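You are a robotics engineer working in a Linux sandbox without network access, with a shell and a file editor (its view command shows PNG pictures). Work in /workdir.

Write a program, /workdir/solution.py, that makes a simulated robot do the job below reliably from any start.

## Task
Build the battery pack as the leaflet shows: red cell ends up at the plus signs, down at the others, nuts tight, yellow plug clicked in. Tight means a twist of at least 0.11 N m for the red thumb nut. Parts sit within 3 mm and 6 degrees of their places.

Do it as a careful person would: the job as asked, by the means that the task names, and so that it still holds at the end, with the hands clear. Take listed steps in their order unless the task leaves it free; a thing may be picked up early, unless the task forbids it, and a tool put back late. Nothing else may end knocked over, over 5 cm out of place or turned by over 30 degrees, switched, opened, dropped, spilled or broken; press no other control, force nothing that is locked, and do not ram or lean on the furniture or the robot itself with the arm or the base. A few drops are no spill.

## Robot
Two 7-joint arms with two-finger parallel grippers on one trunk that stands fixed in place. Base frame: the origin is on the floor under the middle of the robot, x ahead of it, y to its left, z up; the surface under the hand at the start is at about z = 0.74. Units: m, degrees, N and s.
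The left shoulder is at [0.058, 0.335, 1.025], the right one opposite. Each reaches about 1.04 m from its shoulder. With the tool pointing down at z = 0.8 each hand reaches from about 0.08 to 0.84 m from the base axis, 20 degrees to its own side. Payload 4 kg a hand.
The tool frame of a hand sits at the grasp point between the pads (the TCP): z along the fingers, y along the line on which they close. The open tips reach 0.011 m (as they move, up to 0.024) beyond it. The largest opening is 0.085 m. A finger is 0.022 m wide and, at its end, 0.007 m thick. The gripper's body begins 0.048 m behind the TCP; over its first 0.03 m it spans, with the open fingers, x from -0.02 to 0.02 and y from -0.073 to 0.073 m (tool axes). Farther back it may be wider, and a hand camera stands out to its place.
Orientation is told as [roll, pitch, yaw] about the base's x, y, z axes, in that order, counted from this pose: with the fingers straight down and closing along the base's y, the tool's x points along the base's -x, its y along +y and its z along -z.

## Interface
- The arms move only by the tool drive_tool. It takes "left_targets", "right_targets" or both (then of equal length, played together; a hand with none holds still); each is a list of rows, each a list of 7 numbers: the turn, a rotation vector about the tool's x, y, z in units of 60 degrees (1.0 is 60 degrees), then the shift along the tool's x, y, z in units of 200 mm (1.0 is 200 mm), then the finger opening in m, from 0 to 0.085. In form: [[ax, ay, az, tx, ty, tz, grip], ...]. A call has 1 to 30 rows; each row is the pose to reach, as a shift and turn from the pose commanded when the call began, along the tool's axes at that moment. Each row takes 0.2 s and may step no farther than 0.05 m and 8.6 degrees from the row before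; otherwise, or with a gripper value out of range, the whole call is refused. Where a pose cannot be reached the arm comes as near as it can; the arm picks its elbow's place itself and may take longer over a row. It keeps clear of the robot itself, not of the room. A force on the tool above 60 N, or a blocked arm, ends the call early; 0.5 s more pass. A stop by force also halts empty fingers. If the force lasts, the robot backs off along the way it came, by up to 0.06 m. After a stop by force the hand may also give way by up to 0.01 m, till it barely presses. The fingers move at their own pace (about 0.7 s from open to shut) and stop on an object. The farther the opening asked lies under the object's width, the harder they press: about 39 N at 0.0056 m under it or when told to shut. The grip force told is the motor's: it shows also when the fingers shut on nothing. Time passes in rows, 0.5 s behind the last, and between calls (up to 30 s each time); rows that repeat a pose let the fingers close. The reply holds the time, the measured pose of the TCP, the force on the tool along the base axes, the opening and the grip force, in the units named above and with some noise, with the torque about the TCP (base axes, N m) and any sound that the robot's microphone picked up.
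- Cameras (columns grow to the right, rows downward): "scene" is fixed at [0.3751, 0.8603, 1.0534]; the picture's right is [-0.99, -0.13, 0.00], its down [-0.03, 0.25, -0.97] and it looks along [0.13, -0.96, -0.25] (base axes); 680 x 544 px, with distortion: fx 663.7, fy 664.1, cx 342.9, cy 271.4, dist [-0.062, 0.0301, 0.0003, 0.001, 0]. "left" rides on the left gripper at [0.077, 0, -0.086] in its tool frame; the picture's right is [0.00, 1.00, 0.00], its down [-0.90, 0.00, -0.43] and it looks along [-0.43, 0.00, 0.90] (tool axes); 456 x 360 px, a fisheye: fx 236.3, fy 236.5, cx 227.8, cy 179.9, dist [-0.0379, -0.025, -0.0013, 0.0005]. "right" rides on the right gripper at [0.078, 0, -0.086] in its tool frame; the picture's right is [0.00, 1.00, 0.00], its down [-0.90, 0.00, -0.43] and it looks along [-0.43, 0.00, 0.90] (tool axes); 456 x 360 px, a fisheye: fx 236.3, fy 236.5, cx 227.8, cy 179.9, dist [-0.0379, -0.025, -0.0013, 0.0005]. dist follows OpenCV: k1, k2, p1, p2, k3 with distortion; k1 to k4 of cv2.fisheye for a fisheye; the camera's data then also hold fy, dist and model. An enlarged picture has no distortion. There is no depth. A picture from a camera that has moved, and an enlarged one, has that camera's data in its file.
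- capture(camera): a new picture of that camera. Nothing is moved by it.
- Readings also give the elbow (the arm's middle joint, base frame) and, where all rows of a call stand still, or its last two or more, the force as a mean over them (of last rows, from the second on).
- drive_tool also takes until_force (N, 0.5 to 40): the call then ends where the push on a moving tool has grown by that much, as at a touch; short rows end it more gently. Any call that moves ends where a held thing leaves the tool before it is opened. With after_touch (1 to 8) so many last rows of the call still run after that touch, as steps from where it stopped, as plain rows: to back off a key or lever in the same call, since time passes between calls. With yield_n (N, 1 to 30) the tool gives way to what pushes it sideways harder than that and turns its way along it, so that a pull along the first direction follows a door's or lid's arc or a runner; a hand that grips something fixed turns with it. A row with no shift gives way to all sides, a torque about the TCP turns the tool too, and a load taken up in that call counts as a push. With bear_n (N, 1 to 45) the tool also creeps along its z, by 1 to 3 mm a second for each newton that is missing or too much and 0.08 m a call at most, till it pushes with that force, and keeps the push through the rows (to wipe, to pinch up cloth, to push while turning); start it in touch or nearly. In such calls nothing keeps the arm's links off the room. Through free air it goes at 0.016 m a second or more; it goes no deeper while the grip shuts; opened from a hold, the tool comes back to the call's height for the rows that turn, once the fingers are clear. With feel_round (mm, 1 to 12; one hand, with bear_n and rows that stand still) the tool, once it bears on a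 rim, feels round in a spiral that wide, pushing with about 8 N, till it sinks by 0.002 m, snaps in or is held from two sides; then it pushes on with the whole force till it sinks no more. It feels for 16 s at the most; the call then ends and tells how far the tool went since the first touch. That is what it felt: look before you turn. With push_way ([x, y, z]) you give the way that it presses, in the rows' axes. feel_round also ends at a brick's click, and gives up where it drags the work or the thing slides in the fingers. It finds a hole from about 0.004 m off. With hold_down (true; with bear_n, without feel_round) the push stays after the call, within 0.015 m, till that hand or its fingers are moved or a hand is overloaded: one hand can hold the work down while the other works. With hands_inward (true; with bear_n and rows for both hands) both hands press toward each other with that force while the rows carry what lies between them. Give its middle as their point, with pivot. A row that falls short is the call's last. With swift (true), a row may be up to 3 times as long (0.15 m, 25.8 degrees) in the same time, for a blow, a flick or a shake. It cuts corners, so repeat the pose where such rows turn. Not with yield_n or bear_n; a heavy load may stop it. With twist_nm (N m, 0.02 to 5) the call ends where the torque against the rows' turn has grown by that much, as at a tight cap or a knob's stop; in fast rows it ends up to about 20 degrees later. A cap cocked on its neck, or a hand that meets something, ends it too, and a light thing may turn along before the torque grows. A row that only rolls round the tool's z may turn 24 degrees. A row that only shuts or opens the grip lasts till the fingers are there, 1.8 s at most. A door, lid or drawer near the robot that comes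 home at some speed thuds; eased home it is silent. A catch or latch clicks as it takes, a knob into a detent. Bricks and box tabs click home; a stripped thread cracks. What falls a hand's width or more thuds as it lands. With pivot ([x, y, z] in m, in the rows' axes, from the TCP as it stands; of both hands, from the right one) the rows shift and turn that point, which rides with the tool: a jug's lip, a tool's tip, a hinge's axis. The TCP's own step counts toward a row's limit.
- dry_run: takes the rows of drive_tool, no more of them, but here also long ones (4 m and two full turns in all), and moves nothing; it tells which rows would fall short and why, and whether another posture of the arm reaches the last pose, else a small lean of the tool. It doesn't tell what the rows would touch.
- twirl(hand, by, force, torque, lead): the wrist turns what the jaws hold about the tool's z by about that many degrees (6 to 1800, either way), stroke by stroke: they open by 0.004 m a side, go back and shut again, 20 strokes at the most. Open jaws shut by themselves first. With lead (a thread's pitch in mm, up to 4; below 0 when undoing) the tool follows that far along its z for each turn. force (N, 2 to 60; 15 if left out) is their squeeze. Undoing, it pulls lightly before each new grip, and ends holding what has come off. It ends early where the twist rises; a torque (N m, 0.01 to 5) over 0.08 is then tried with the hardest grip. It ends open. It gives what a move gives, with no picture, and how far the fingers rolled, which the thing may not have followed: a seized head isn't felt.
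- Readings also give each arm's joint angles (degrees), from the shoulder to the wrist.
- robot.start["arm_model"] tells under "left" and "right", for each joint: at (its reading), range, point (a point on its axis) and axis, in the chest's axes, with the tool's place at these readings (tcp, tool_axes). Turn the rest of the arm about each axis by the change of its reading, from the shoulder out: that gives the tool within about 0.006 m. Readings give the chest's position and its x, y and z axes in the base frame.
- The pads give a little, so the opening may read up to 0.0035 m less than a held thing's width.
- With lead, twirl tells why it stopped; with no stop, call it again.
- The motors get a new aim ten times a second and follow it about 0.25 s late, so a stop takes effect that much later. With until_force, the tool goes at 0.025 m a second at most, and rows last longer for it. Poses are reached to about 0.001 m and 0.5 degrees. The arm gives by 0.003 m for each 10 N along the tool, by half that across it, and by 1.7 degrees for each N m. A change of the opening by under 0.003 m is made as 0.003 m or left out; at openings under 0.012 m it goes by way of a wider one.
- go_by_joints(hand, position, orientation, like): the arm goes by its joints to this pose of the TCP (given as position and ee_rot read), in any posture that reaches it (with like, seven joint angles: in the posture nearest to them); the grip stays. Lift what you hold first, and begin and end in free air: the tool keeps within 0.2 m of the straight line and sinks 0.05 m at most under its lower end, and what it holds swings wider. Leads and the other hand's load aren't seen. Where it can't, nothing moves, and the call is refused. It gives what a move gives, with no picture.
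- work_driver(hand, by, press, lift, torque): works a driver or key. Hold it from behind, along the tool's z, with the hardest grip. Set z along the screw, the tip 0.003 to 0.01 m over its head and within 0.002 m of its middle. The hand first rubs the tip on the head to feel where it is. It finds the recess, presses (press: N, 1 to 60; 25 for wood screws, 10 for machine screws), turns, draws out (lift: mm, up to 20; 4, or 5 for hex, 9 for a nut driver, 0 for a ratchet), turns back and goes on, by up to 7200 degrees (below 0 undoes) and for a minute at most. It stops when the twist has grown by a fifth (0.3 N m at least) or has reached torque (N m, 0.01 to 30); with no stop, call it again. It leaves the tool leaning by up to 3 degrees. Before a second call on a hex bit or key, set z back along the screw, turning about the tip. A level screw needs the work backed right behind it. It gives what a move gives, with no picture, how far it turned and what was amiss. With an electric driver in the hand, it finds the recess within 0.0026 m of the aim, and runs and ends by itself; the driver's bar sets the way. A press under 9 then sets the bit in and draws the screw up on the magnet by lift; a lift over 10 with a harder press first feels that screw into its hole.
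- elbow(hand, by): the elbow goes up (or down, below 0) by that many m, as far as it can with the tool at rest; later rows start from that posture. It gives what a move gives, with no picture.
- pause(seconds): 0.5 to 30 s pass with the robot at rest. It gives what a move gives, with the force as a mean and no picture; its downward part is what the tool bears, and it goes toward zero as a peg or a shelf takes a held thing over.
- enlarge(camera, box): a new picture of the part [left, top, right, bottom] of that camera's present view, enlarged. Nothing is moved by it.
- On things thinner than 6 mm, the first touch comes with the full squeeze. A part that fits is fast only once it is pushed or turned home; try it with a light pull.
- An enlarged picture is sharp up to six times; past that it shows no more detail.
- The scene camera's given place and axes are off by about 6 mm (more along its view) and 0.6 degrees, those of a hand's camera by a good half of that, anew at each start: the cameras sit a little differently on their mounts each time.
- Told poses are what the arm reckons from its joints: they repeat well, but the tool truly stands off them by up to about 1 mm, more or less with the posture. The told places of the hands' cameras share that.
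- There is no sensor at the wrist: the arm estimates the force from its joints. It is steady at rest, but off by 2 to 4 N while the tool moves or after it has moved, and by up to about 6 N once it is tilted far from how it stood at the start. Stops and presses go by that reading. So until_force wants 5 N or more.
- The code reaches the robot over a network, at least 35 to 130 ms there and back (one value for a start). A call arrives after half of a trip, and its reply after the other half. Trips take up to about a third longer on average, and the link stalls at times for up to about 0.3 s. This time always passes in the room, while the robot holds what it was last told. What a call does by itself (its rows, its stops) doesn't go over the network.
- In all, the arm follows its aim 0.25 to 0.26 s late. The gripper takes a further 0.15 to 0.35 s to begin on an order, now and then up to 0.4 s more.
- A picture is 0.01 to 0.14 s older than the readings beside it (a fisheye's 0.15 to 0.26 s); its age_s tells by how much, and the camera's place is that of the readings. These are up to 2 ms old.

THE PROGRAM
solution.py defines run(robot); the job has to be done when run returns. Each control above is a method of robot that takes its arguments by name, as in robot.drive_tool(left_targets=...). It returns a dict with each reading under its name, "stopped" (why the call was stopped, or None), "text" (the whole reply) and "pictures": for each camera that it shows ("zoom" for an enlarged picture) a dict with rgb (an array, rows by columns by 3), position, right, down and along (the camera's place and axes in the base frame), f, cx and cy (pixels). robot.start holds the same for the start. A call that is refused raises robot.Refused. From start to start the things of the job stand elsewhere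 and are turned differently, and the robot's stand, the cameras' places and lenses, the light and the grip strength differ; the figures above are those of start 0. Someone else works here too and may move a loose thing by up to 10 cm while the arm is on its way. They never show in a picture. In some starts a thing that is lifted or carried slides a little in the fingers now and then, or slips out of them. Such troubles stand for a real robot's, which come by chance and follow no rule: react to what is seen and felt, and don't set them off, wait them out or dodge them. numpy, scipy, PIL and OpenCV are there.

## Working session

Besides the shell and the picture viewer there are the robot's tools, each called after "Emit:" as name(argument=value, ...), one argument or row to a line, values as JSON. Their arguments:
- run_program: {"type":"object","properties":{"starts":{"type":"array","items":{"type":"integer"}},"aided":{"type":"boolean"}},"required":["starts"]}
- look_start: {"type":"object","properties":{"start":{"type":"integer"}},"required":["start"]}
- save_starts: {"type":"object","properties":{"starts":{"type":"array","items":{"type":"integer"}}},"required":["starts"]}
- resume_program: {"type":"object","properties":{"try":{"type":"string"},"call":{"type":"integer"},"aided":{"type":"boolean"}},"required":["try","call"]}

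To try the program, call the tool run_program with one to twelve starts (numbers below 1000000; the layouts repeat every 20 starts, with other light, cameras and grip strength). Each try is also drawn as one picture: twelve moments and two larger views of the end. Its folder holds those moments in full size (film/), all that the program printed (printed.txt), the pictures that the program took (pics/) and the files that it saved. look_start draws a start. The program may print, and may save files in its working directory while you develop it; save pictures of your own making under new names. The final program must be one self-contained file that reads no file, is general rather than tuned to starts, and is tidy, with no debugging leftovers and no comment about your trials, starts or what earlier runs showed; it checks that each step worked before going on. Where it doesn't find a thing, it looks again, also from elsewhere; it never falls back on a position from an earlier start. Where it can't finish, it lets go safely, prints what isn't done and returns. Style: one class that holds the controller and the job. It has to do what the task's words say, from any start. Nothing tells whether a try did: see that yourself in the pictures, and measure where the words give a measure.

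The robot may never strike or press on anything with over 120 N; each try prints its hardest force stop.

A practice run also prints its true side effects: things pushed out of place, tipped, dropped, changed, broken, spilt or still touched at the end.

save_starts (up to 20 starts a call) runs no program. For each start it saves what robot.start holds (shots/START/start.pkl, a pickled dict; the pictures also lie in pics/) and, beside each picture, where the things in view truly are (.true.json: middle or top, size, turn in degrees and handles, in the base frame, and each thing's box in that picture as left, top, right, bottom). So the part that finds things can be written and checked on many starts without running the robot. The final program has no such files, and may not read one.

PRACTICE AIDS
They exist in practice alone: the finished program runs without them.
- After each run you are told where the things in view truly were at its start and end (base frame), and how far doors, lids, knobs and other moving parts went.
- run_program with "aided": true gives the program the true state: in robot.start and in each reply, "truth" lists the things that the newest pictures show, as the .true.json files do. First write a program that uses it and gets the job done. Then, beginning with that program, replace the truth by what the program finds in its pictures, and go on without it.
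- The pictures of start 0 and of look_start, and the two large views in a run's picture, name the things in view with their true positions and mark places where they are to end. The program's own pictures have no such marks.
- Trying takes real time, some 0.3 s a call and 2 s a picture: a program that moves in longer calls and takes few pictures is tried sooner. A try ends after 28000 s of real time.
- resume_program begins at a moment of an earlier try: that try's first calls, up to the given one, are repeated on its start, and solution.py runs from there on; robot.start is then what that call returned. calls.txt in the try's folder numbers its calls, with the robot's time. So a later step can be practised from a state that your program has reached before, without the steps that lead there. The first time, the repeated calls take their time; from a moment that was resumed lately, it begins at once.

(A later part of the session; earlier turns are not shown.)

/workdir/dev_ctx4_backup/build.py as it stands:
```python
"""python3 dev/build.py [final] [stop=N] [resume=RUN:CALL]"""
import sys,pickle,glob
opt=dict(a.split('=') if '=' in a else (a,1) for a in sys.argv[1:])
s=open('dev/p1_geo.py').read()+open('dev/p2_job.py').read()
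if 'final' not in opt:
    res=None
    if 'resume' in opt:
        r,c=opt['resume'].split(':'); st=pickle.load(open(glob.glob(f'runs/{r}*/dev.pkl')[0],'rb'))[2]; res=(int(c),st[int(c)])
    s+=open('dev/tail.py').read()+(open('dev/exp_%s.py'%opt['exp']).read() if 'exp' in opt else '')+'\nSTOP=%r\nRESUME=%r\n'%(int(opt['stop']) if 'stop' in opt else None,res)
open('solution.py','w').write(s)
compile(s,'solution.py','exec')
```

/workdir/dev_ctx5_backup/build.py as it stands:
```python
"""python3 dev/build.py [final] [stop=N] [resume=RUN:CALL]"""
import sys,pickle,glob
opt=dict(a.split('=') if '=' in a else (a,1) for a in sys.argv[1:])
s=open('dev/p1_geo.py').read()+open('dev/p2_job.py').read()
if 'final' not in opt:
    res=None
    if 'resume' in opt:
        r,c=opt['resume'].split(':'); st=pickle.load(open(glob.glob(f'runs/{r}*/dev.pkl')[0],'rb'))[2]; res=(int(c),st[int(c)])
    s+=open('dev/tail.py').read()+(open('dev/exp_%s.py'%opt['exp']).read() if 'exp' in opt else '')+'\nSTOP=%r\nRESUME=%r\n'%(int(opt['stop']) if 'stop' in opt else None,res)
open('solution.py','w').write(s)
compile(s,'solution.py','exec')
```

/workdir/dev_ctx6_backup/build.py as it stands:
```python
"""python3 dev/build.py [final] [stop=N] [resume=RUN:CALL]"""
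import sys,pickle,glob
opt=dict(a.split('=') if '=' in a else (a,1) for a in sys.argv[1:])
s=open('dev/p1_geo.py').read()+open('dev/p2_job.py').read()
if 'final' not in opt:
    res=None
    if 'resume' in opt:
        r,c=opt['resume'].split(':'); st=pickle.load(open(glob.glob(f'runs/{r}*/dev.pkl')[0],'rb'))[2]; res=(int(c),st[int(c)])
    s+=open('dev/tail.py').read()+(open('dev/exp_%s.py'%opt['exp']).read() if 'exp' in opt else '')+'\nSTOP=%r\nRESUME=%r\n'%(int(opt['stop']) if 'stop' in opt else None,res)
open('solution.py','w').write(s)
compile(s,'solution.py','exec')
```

```bash
cd /workdir && sed -n 520,895p dev/p2_job.py
```

```text
        centre = apply(inverse(self.holder) @ part, MM * np.mean(spec.extent, axis=1))
        if np.linalg.norm(self.pack - centre, axis=1).min() < 4 * MM:
            return None
        return SimpleNamespace(kind=kind, part=levelled(kind, part), obstacles=self.clutter(wide, kind, part))

    def pick(self, found, choice):
        """Takes a part up, after a last look from just above it unless the pack is in the way of that."""
        hand, kind = choice.hand, found.kind
        self.make_room_for(hand)
        self.opening[hand] = choice.width + PLAY
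        self.travel(hand, within_reach(hand, raised(found.part @ choice.grasp, 50), FULL_REACH))
        part, quality = self.fit_loose(self.close_ups(hand, kind, found.part), kind, found.part)
        if quality < FAIR_FIT or gap(part, found.part)[0] > 6:
            if beside(apply(self.holder, self.pack), kind, found.part).min() > 20:
                raise RuntimeError(f"the {kind} is no longer where it was")
            part = found.part
        self.close_on(kind, levelled(kind, part) if tilt(kind, found.part) <= SLIGHT_TILT else part, choice)
        self.lift(hand, 25)

    def close_on(self, kind, part, choice):
        """Comes down over a part and grips it. What the fingers meet on the way is kept clear of from then on."""
        hand, target = choice.hand, part @ choice.grasp
        over = within_reach(hand, raised(target, 20), FULL_REACH + 2 * MM)
        if not self.move(hand, over, step=5, until_force=10):
            self.settle(hand, over)
            self.move(hand, target, step=4, until_force=10)
        if gap(self.tool(hand), target)[0] > 3:
            outside, tip = self.opening[hand] / 2 + 4, fingertip(self.opening[hand])
            self.bumps.append(apply(self.tool(hand), block((-7, 7), (-outside, outside), (tip, tip))))
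            raise RuntimeError(f"the {hand} hand met something on its way to the {kind}")
        self.take_hold(kind, choice)

    def fetch(self, hand, kind, later=None, stance=np.eye(4)):
        """Takes up a part in its grip for assembly, after righting it or moving it to a better spot if need be."""
        def direct(part, obstacles):
            grips = GRIPS[kind][:1] if tilt(kind, part) <= SLIGHT_TILT else []
            return self.best_grasp(hand, grasps(grips, stance), part, obstacles, later)

        for _ in range(5):
            for found in self.search(kind):
                choice = direct(found.part, found.obstacles)
                if choice:
                    return self.pick(found, choice)
                if self.relay(found, direct):
                    break
            else:
                break
        self.bumps = []
        raise RuntimeError(f"no {kind} was found that can be picked up")

    def relay(self, found, direct):
        """Moves a part to a free spot in front of the holder, as far upright as it can be turned on the way."""
        def awry(grasp, width):
            return righted(kind, grasp, width)[0]

        def later(spot, obstacles):
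            next_choice = direct(levelled(kind, spot), obstacles)
            return next_choice.cost if next_choice else np.inf

        kind, part = found.kind, found.part
        options = list(chain(pinches(kind, part), grasps(GRIPS[kind] if tilt(kind, part) <= SLIGHT_TILT else [])))
        choices = [self.best_grasp(hand, options, part, found.obstacles, awry) for hand in SIDES]
        choice = min(filter(None, choices), key=lambda choice: choice.cost, default=None)
        spot = self.free_spot(choice.hand, kind, choice, later, part) if choice else None
        if spot is None:
            return False
        self.pick(found, choice)
        self.put_down(choice.hand, spot)
        return True

    def free_spot(self, hand, kind, hold, later=None, part=None):
        """Where in front of the holder a part can be put down with a hold, or None.

        later(spot, obstacles) is the cost of what follows if it is upright there, and part is where
        it lies now. If it isn't upright yet, the hand is left room to lean along the lane.
        """
        self.make_room_for(hand)
        self.travel(hand, self.vantage(hand, apply(self.holder, (0, LANE * MM, 0)), 0, 330))
        view = self.capture(hand)
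        rgb, seen = self.bench_view(view, 5)
        unsafe = apply(raised(self.holder, 10), PLAN[::3, ::3][(~seen | (rgb.mean(2) < 70))[::3, ::3]])
        obstacles, rest = self.clutter(view, kind, part), righted(kind, hold.grasp, hold.width)[1]
        best, blocked, upright = (np.inf, None), np.vstack([obstacles, unsafe]), tilt(kind, rest) <= SLIGHT_TILT
        for x, y in sorted(FREE_SPOTS, key=lambda spot: np.hypot(*spot)):
            for yaw in (0, 180, 90, 270) if upright else (0, 180):
                spot = self.holder @ placed(x, y, 0, yaw) @ rest
                if best[0] > 12 and beside(blocked, kind, spot).min() > 20:
                    cost = self.strain(hand, spot @ hold.grasp, hold.width + PLAY, obstacles)
                    if later and upright and cost < best[0]:
                        cost += later(spot, obstacles)
                    if cost < best[0]:
                        best = cost, spot
        return best[1]

    def put_down(self, hand, spot):
        held = self.held[hand]
        self.travel(hand, within_reach(hand, raised(spot @ held.grasp, 25), FULL_REACH))
        self.move(hand, raised(spot @ held.grasp, -5), step=3, pressing=True, until_force=8)
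        self.move(hand, raised(self.tool(hand), 0.5))
        self.let_go(hand)
        self.spilled.add(held.kind)
        self.lift(hand, 40)

    def set_aside(self, hand):
        held = self.held[hand]
        spot = self.free_spot(hand, held.kind, held)
        if spot is None:
            raise RuntimeError(f"there is no room to put the {held.kind} down")
        self.put_down(hand, spot)

    def fetch_upright(self, kind, seat):
        """The left hand picks a part up and offers it to the right, which takes the end that is to be on top."""
        def later(grasp, width):
            return self.placing("right", kind, seat, grasp, width)[0]

        stance = REVERSED if seat[2, 0] < 0 else np.eye(4)
        options = list(grasps([TAKING_GRIPS[kind]], stance @ inverse(UPRIGHT)))
        obstacles, offers = np.vstack([self.fixtures(), apply(self.holder, LOOSE_THINGS)]), []
        for height in (65, 80, 100, 135):
            meeting = self.holder @ placed(0, LANE, height) @ pose(axes=turn(-45 * Y)) @ stance
            taking = self.best_grasp("right", options, meeting, obstacles, later)
            offers += [(taking.cost + 0.3 * height, meeting, taking)] if taking else []
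        if not offers:
            raise RuntimeError(f"the {kind}'s place is out of reach")
        _, meeting, taking = min(offers, key=lambda offer: offer[0])
        if not self.held["left"]:
            self.fetch("left", kind, stance=stance)
        self.park("right")
        self.travel("left", meeting @ self.held["left"].grasp)
        part = self.measure_held("left")
        self.opening["right"] = taking.width + 18
        self.travel("right", part @ taking.grasp @ placed(z=-70))
        self.move("right", part @ taking.grasp @ placed(z=-35), rest=3)
        starts = (raised(part, rise) for rise in (0, 3, -3, -7))
        part, quality = best_fit(self.close_ups("right", kind, part), PARTS[kind].shape, starts, (2, 2, 2, 2, 2, 2))
        self.check_hold("left")
        if quality < FAIR_FIT:
            raise RuntimeError(f"the right hand doesn't see the offered {kind}")
        target = part @ taking.grasp
        self.settle("right", target @ placed(z=-22))
        if self.move("right", target, step=4, until_force=10):
            raise RuntimeError(f"the right hand met something on its way to the offered {kind}")
        self.check_hold("left")
        self.take_hold(kind, taking)
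        self.let_go("left")
        self.park("left")

    # Assembling.

    def fitter(self, kind, seat):
        """The hand that sets a part. A nut is turned by the left hand where that reaches it well."""
        top = self.holder @ seat @ next(grasps(GRIPS["nut"]))[0]
        by_left = kind == "nut" and stretch("left", top) < max(stretch("right", top), EASY_REACH)
        return "left" if by_left else "right"

    def line_up(self, hand, kind, seat):
        """Measures the held part in front of its seat, and brings it to just above the seat's rim."""
        held, spec = self.held[hand], PARTS[kind]
        if kind == "nut":
            goal = raised(self.holder @ seat, spec.thread)
            goal = turned_about(goal, goal[:3, 3], (120 * SIDES[hand] - twist_and_swing(goal @ held.grasp, 0)[0]) * Z)
            goal = within_reach(hand, goal @ held.grasp, FULL_REACH, goal[:3, 3]) @ inverse(held.grasp)
        else:
            goal = self.holder @ self.placing(hand, kind, seat, held.grasp, held.width)[1]
        hovering = raised(goal, spec.stroke + 14)
        in_lane, close_by = (pose(y * MM * self.holder[:3, 1]) @ hovering for y in (spec.lane, -42))
        self.make_room_for(hand)
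        self.travel(hand, within_reach(hand, in_lane @ held.grasp, FULL_REACH))
        self.measure_held(hand)
        target = goal @ held.grasp
        if clearance(self.fixtures(), target, held.width + PLAY) < -4:
            raise RuntimeError(f"the {kind} sits askew in the {hand} hand")
        self.over_seat, self.located = True, False
        self.move(hand, close_by @ held.grasp, step=15)
        over = within_reach(hand, hovering @ held.grasp, FULL_REACH)
        path = line(self.aim[hand], over, 5) + line(over, raised(target, spec.dip + 9), 5)
        if self.drive(hand, path, until_force=12):
            raise RuntimeError(f"something is in the way of the {kind}")
        self.settle(hand, raised(target, spec.dip + 7))
        return goal

    def shortfall(self, hand, goal):
        """By how many millimetres the held part is above a goal, at its higher end."""
        corners = block(*PARTS[self.held[hand].kind].extent)
        return (apply(self.held_part(hand), corners) - apply(goal, corners))[:, 2].max() / MM

    def enter(self, hand, goal):
        """Dips the held part past the rim of its seat, too lightly to jam it, till it finds the way in.

        As a last resort the hand feels round with it, unless it is long enough to be cocked by that.
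        """
        held, spec = self.held[hand], PARTS[self.held[hand].kind]
        self.snapped = False
        for x, y in DIPS:
            high, low = (placed(x, y, spec.dip + above) @ goal @ held.grasp for above in (7, 0))
            self.drive(hand, [high] * 3 + line(high, low, 1.5) + [low] * 2, pressing=True)
            if self.shortfall(hand, goal) < spec.dip + LAG:
                return placed(x / 2, y / 2) @ goal
        if not spec.long:
            self.bear(hand, 10, rows=2, feel_round=3)
        if self.shortfall(hand, goal) > spec.dip + LAG:
            self.lift(hand, spec.stroke - spec.dip + 10)
            raise RuntimeError(f"the {held.kind} doesn't find its way into its seat")
        return pose(np.r_[self.held_part(hand)[:2, 3], goal[2, 3]], goal[:3, :3])

    def push_home(self, hand, goal):
        """Lowers the held part to its goal, and pushes where it sticks. The plug has to click."""
        held = self.held[hand]
        self.entered = True
        self.move(hand, raised(goal @ held.grasp, -3), step=3, pressing=True, until_force=10)
        for force in PARTS[held.kind].pushes:
            if self.shortfall(hand, goal) > 2.8 or (held.kind == "plug" and not self.snapped):
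                self.bear(hand, force)

    def tighten(self, hand):
        """Takes the nut anew by its middle if it has shifted in the fingers, and screws it down."""
        nut, tool = self.held_part(hand), self.tool(hand)
        centred = nut[:3, 3] + next(grasps(GRIPS["nut"]))[0][2, 3] * Z
        centred = within_reach(hand, pose(centred, tool_axes(twist_and_swing(tool, 0)[0])), FULL_REACH, nut[:3, 3])
        distance, angle = gap(tool, centred)
        if distance > 1.5 or angle > 2:
            self.let_go(hand)
            self.settle(hand, centred)
        self.held[hand] = None
        for _ in range(5):
            stopped = self.call("twirl", hand=hand, by=1800, lead=THREAD_PITCH, torque=TIGHTENING_TORQUE)["stopped"]
            tight = "torque asked for" in (stopped or "")
            if tight:
                break
        self.aim[hand] = self.tool(hand)
        self.set_fingers(hand, 30)
        if not tight:
            raise RuntimeError("the nut doesn't get tight")

    def find_at_seat(self, views, kind, seat):
        """The pose of a part in or over its seat, and whether it sits right; None if no such part shows.

        Sideways there is more leeway, because the holder can shift a little in its nest.
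        """
        spec, goal = PARTS[kind], self.holder @ seat
        starts = (raised(goal, above) for above in np.arange(0, spec.stroke + spec.thread + 3, 4))
        part, quality = best_fit(views, spec.shows, starts, (1, 1, 3, 1.5, 1.5, 2), reaches=(16, 8, 4, 3))
        if quality < (GOOD_FIT if kind in ("frame", "nut") else FAIR_FIT):
            return None, False
        points = np.vstack([points for points, _, facing in spec.shows if facing is None or goal[2, :3] @ facing > 0])
        return part, np.all(np.abs(apply(part, points) - apply(goal, points)) < MM * np.array([5, 5, 3.2]))

    def look_over_seat(self, hand, kind, seat):
        """Like find_at_seat, with views from above and from the front."""
        views, above = [], apply(self.holder, [seat[0, 3], 0, max(seat[2, 3], 60 * MM)])
        self.make_room_for(hand)
        for twist, slant in ((90, 0.15), (0, 0.4)):
            self.travel(hand, self.vantage(hand, above, twist * SIDES[hand], 180, slant))
            views += self.close_ups(hand, kind, self.holder @ seat)
        return self.find_at_seat(views, kind, seat)

    def retake(self, hand, kind, seat):
        """Grips a part that was left at its seat, if there is one. Gives its goal if it is past the rim.

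        Otherwise it is lifted off. A part that has been pushed in is never pulled, lest the pack come along.
        """
        spec, (part, _) = PARTS[kind], self.look_over_seat(hand, kind, seat)
        if part is None:
            return None
        goal = raised(self.holder @ seat, spec.thread)
        rise = self.height(part) - self.height(goal)
        standing = pose(part[:3, 3], goal[:3, :3])
        grip, stance = (TAKING_GRIPS[kind], inverse(pose(axes=seat[:3, :3]))) if kind in TAKING_GRIPS else (
            GRIPS[kind][0], np.eye(4))
        choice = self.best_grasp(hand, grasps([grip], stance), standing, self.fixtures())
        if choice is None:
            raise RuntimeError(f"the {kind} can't be gripped where it is")
        self.opening[hand] = choice.width + PLAY
        self.travel(hand, within_reach(hand, raised(standing @ choice.grasp, 45), FULL_REACH))
        self.close_on(kind, standing, choice)
        if self.entered or rise < spec.dip + LAG:
            return raised(standing, -max(rise, 0))
        self.lift(hand, spec.stroke + 10)
        return None

    def install(self, kind, seat):
        """Brings a part to its seat, fastens it and looks whether it sits right."""
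        hand, goal = self.fitter(kind, seat), None
        if self.over_seat and not self.held[hand]:
            goal = self.retake(hand, kind, seat)
        if goal is None:
            self.over_seat = self.entered = False
            if not self.located:
                self.locate(hand, kind, seat)
            if not self.held[hand] and kind in TAKING_GRIPS:
                self.fetch_upright(kind, seat)
            elif not self.held[hand] and kind == "nut":
                self.fetch(hand, kind)
            elif not self.held[hand]:
                self.fetch(hand, kind, lambda grasp, width: self.placing(hand, kind, seat, grasp, width)[0])
            goal = self.enter(hand, self.line_up(hand, kind, seat))
        self.push_home(hand, goal)
        if kind == "nut":
            self.tighten(hand)
        else:
            self.let_go(hand)
        self.lift(hand, 45, rest=3)
        views = self.close_ups(hand, kind, self.holder @ seat)
        if not (self.find_at_seat(views, kind, seat)[1] or self.look_over_seat(hand, kind, seat)[1]):
            raise RuntimeError(f"the {kind} isn't seen in its seat")

    def recover(self, giving_up=False):
        """After a mishap: a hold that has failed twice is given up, so that the part is taken anew."""
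        if all(self.held.values()):
            self.let_go("left")
        for hand, held in self.held.items():
            if held and self.entered:
                self.let_go(hand)
        self.unwind()
        for hand, held in self.held.items():
            if held:
                held.troubles += 1
                if held.troubles > 1 or giving_up:
                    self.over_seat = False
                    self.set_aside(hand)

    def attempt(self, action, *arguments):
        """Runs an action and tells whether it worked."""
        try:
            action(*arguments)
        except (RuntimeError, self.robot.Refused) as trouble:
            print(f"Trouble: {trouble}.")
            return False
        return True

    def complete(self, kind, seat):
        self.over_seat, self.entered, self.bumps = False, False, []
        for _ in range(ATTEMPTS):
            if self.attempt(self.install, kind, seat):
                self.fitted.append((kind, seat))
                self.pack = np.vstack([self.pack, apply(seat, block(*PARTS[kind].extent, 6))])
                return True
            self.attempt(self.recover)
        return False

    def prepare(self):
        """Finds the holder, reads its signs and calibrates the cameras."""
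        self.unwind()
        self.find_holder()
        self.plus = self.study_front()
        self.calibrate("right")
        holder = self.holder
        self.calibrate("left")
        self.holder = holder

    def steps(self):
        """The leaflet's steps: each part with its seat in the holder's frame."""
        red_up, red_down = placed(z=CONTACT_HEIGHT + 21) @ UPRIGHT, placed(z=CONTACT_HEIGHT + 21.8) @ UPRIGHT @ REVERSED
        return ([("cell", placed(x) @ red_up) for x, plus in zip(POCKETS, self.plus) if plus]
                + [("cell", placed(x) @ red_down) for x, plus in zip(POCKETS, self.plus) if not plus]
                + [("frame", placed(z=FRAME_SEAT))]
                + [("link", placed(x, 0, LINK_SEAT)) for x in POCKETS.reshape(3, 2).mean(1)]
                + [("cover", placed(z=COVER_SEAT))]
                + [("nut", placed(x, 0, NUT_SEAT)) for x in STUDS]
                + [("plug", placed(SOCKET, 0, SOCKET_TOP) @ UPRIGHT)])

    def build(self):
        if self.attempt(self.prepare) or self.attempt(self.prepare):
            steps = self.steps()
            while steps and self.complete(*steps[0]):
                del steps[0]
            print("Not fitted: " + ", ".join(kind for kind, _ in steps) + "." if steps else "The pack is built.")
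        else:
            print("Nothing is fitted: the holder couldn't be measured.")
        self.attempt(self.recover, True)
        for hand in SIDES:
            self.attempt(self.park, hand)


def run(robot):
    PackBuilder(robot).build()
```

```bash
cd /workdir && python3 dev/build.py && cp -r dev dev_ctx7_backup && cat dev/tail.py
```

```text
# ---- DEV ----
import pickle, os, sys, time, traceback
np.set_printoptions(precision=2, suppress=True, linewidth=200)
LOG = open('log.txt', 'w', buffering=1)
def log(*a): print(*a, file=LOG)
def fmt(T): return '[%s | %s]' % (' '.join('%.2f' % v for v in T[:3, 3] / MM), ' '.join('%.1f' % v for v in rotation_of(T[:3, :3])))
DEV = None
_fit = fit
def fit(views, shape, start, slack, axes=np.eye(3), reaches=(24, 16, 8, 4, 3)):
    r = _fit(views, shape, start, slack, axes, reaches)
    who = sys._getframe(1).f_code.co_name
    if who != 'best_fit': note(who, views, shape, start, slack, axes, reaches, r, 1)
    return r
def note(who, views, shape, start, slack, axes, reaches, r, count):
    name = next((k for k, p in PARTS.items() if any(shape[0] is piece for piece in p.shape + p.shows)), 'feat')
    log('   fit', who, name, [v['n'] for v in views], 'x%d q %.2f' % (count, r[1]), fmt(r[0]), 'd', fmt(inverse(start) @ r[0]))
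    DEV.fits.append((who, name, [v['n'] for v in views], shape, start, slack, axes, reaches, r))
_best_fit = best_fit
def best_fit(views, shape, starts, slack, axes=np.eye(3), reaches=(24, 16, 8, 4, 3)):
    used = []
    def each():
        for s in starts: used.append(s); yield s
    r = _best_fit(views, shape, each(), slack, axes, reaches)
    f = sys._getframe(1); who = f.f_code.co_name
    if who == 'fit_loose': who = f.f_back.f_code.co_name
    note(who, views, shape, used[0], slack, axes, reaches, r, len(used))
    return r
_print = print
def print(*a, **k):
    if 'file' in k: return _print(*a, **k)
    _print(*a, **k); _print('PRINT', *a, file=LOG)
class Dev(PackBuilder):
    def __init__(s, robot):
        global DEV; DEV = s
        s.n = 0; s.fits = []; s.views = {}; s.states = {}
        super().__init__(robot)
    def call(s, control, **a):
        s.n += 1; r = super().call(control, **a)
        odd = [l for l in r['text'].split('\n') if l and not l.startswith(('left_', 'right_', 'chest', 't:')) and 'allow a turn' not in l]
        if control not in ('capture', 'enlarge'):
            h = a.get('hand') or ('left' if 'left_targets' in a else 'right')
            f = sys._getframe(1); names = []
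            while f and f.f_code.co_name not in ('build', 'run', 'install', 'attempt'): names.append(f.f_code.co_name); f = f.f_back
            if f is None or True: log('%d t%.0f' % (s.n, r['t']), '<'.join(n for n in dict.fromkeys(names) if n not in ('call', 'drive', 'move', '<lambda>', 'make_room_for', 'prepare'))[:34], h[0], len(a.get(h + '_targets', [])), (np.array(r[h + '_position']) * 1000).round(1), r[h + '_ee_rot'], 'F', r[h + '_contact_force'], 'T', r[h + '_torque'], 'o%.1f' % (r[h + '_opening'] * 1000), 'J(%s)' % ' '.join('%.0f' % v for v in r[h + '_joint angles']), [o[:400] for o in odd] or '')
        return r
    def view(s, hand, picture):
        v = super().view(hand, picture); v['n'] = s.n
        s.views[s.n] = {**{k: x for k, x in v.items() if k not in ('smooth', 'rgb', 'fingers')}, 'hand': hand, 'hands': [(s.tool(h), s.readings[h + '_opening'] / MM) for h in SIDES], 'gains': np.array(s.cameras[hand].gains), 'tool': s.tool(hand), 'holder': s.holder, 'leaflet': s.leaflet, 'pack': s.pack}
        return v
    def settle(s, hand, target):
        try: super().settle(hand, target)
        finally: log('   settled %.2f mm %.2f deg' % gap(s.tool(hand), target))
    def calibrate(s, hand):
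        try: super().calibrate(hand)
        finally: log('CAL', hand, fmt(s.cameras[hand].correction), 'holder', fmt(s.holder), s.cameras[hand].gains)
    def pick(s, found, choice):
        log('PICK', found.kind, fmt(found.part), choice.hand, 'cost %.1f' % choice.cost, fmt(choice.grasp @ pose(axes=DOWN))); super().pick(found, choice)
    def spot(s, view, kind):
        r = super().spot(view, kind); log('   spot', kind, view['n'], [fmt(g) for g in r]); return r
    def measure_held(s, hand, *a, **k):
        r = super().measure_held(hand, *a, **k); log('   held', fmt(pose(axes=DOWN) @ inverse(s.held[hand].grasp))); return r
    def shortfall(s, hand, goal):
        r = super().shortfall(hand, goal); e = apply(inverse(s.holder), [s.held_part(hand)[:3, 3], goal[:3, 3]]) / MM
        if sys._getframe(1).f_code.co_name == 'enter': log('   dip', s.held[hand].kind, 'lag %.2f' % (r - PARTS[s.held[hand].kind].dip), 'off %.2f %.2f' % tuple((e[0] - e[1])[:2]))
        return r
    def push_home(s, hand, goal):
        try: super().push_home(hand, goal)
        finally:
            if s.held[hand]: log('   short %.2f' % (s.height(s.held_part(hand)) - s.height(goal)), 'snapped', s.snapped)
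    def find_at_seat(s, *a):
        r = super().find_at_seat(*a); log('   seated', r[1]); return r
    def complete(s, kind, seat):
        s.states[s.n] = pickle.dumps(dict(aim=s.aim, opening=s.opening, held=s.held, holder=s.holder, leaflet=s.leaflet, pack=s.pack, plus=s.plus, cams={h: (c.correction, c.gains, c.mount, {k: (v if k != 'rgb' else v.shape) for k, v in c.lens.items()}) for h, c in s.cameras.items()}, index=next(i for i, (k, q) in enumerate(PackBuilder.steps(s)) if k == kind and np.allclose(q, seat))))
        log('=== STEP', kind, fmt(seat), 'after call', s.n, 't %.0f cpu %.0f' % (s.readings['t'], time.process_time())); return super().complete(kind, seat)
    def prepare(s):
        s.first = 0
        if not RESUME: return super().prepare()
        st = pickle.loads(RESUME[1]); s.n = RESUME[0]; s.first = st['index']; s.plus = st.get('plus', [True, False] * 3); s.wound = set()
        for k in ('aim', 'opening', 'held', 'holder', 'leaflet', 'pack'): setattr(s, k, st[k])
        for h, (c, g, m, lens) in st['cams'].items(): s.cameras[h] = SimpleNamespace(correction=c, gains=g, mount=m, lens={**lens, 'rgb': np.zeros(lens['rgb'])})
    def steps(s): return super().steps()[s.first:STOP]
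def run(robot):
    if RESUME:
        lens = dict(position=np.zeros(3), right=X, down=Y, along=Z)
        robot.start['pictures'] = {h: lens for h in SIDES}
    d = Dev(robot)
    try: d.build()
    except Exception: log(traceback.format_exc()); raise
    finally: pickle.dump((d.views, d.fits, d.states), open('dev.pkl', 'wb'))
```

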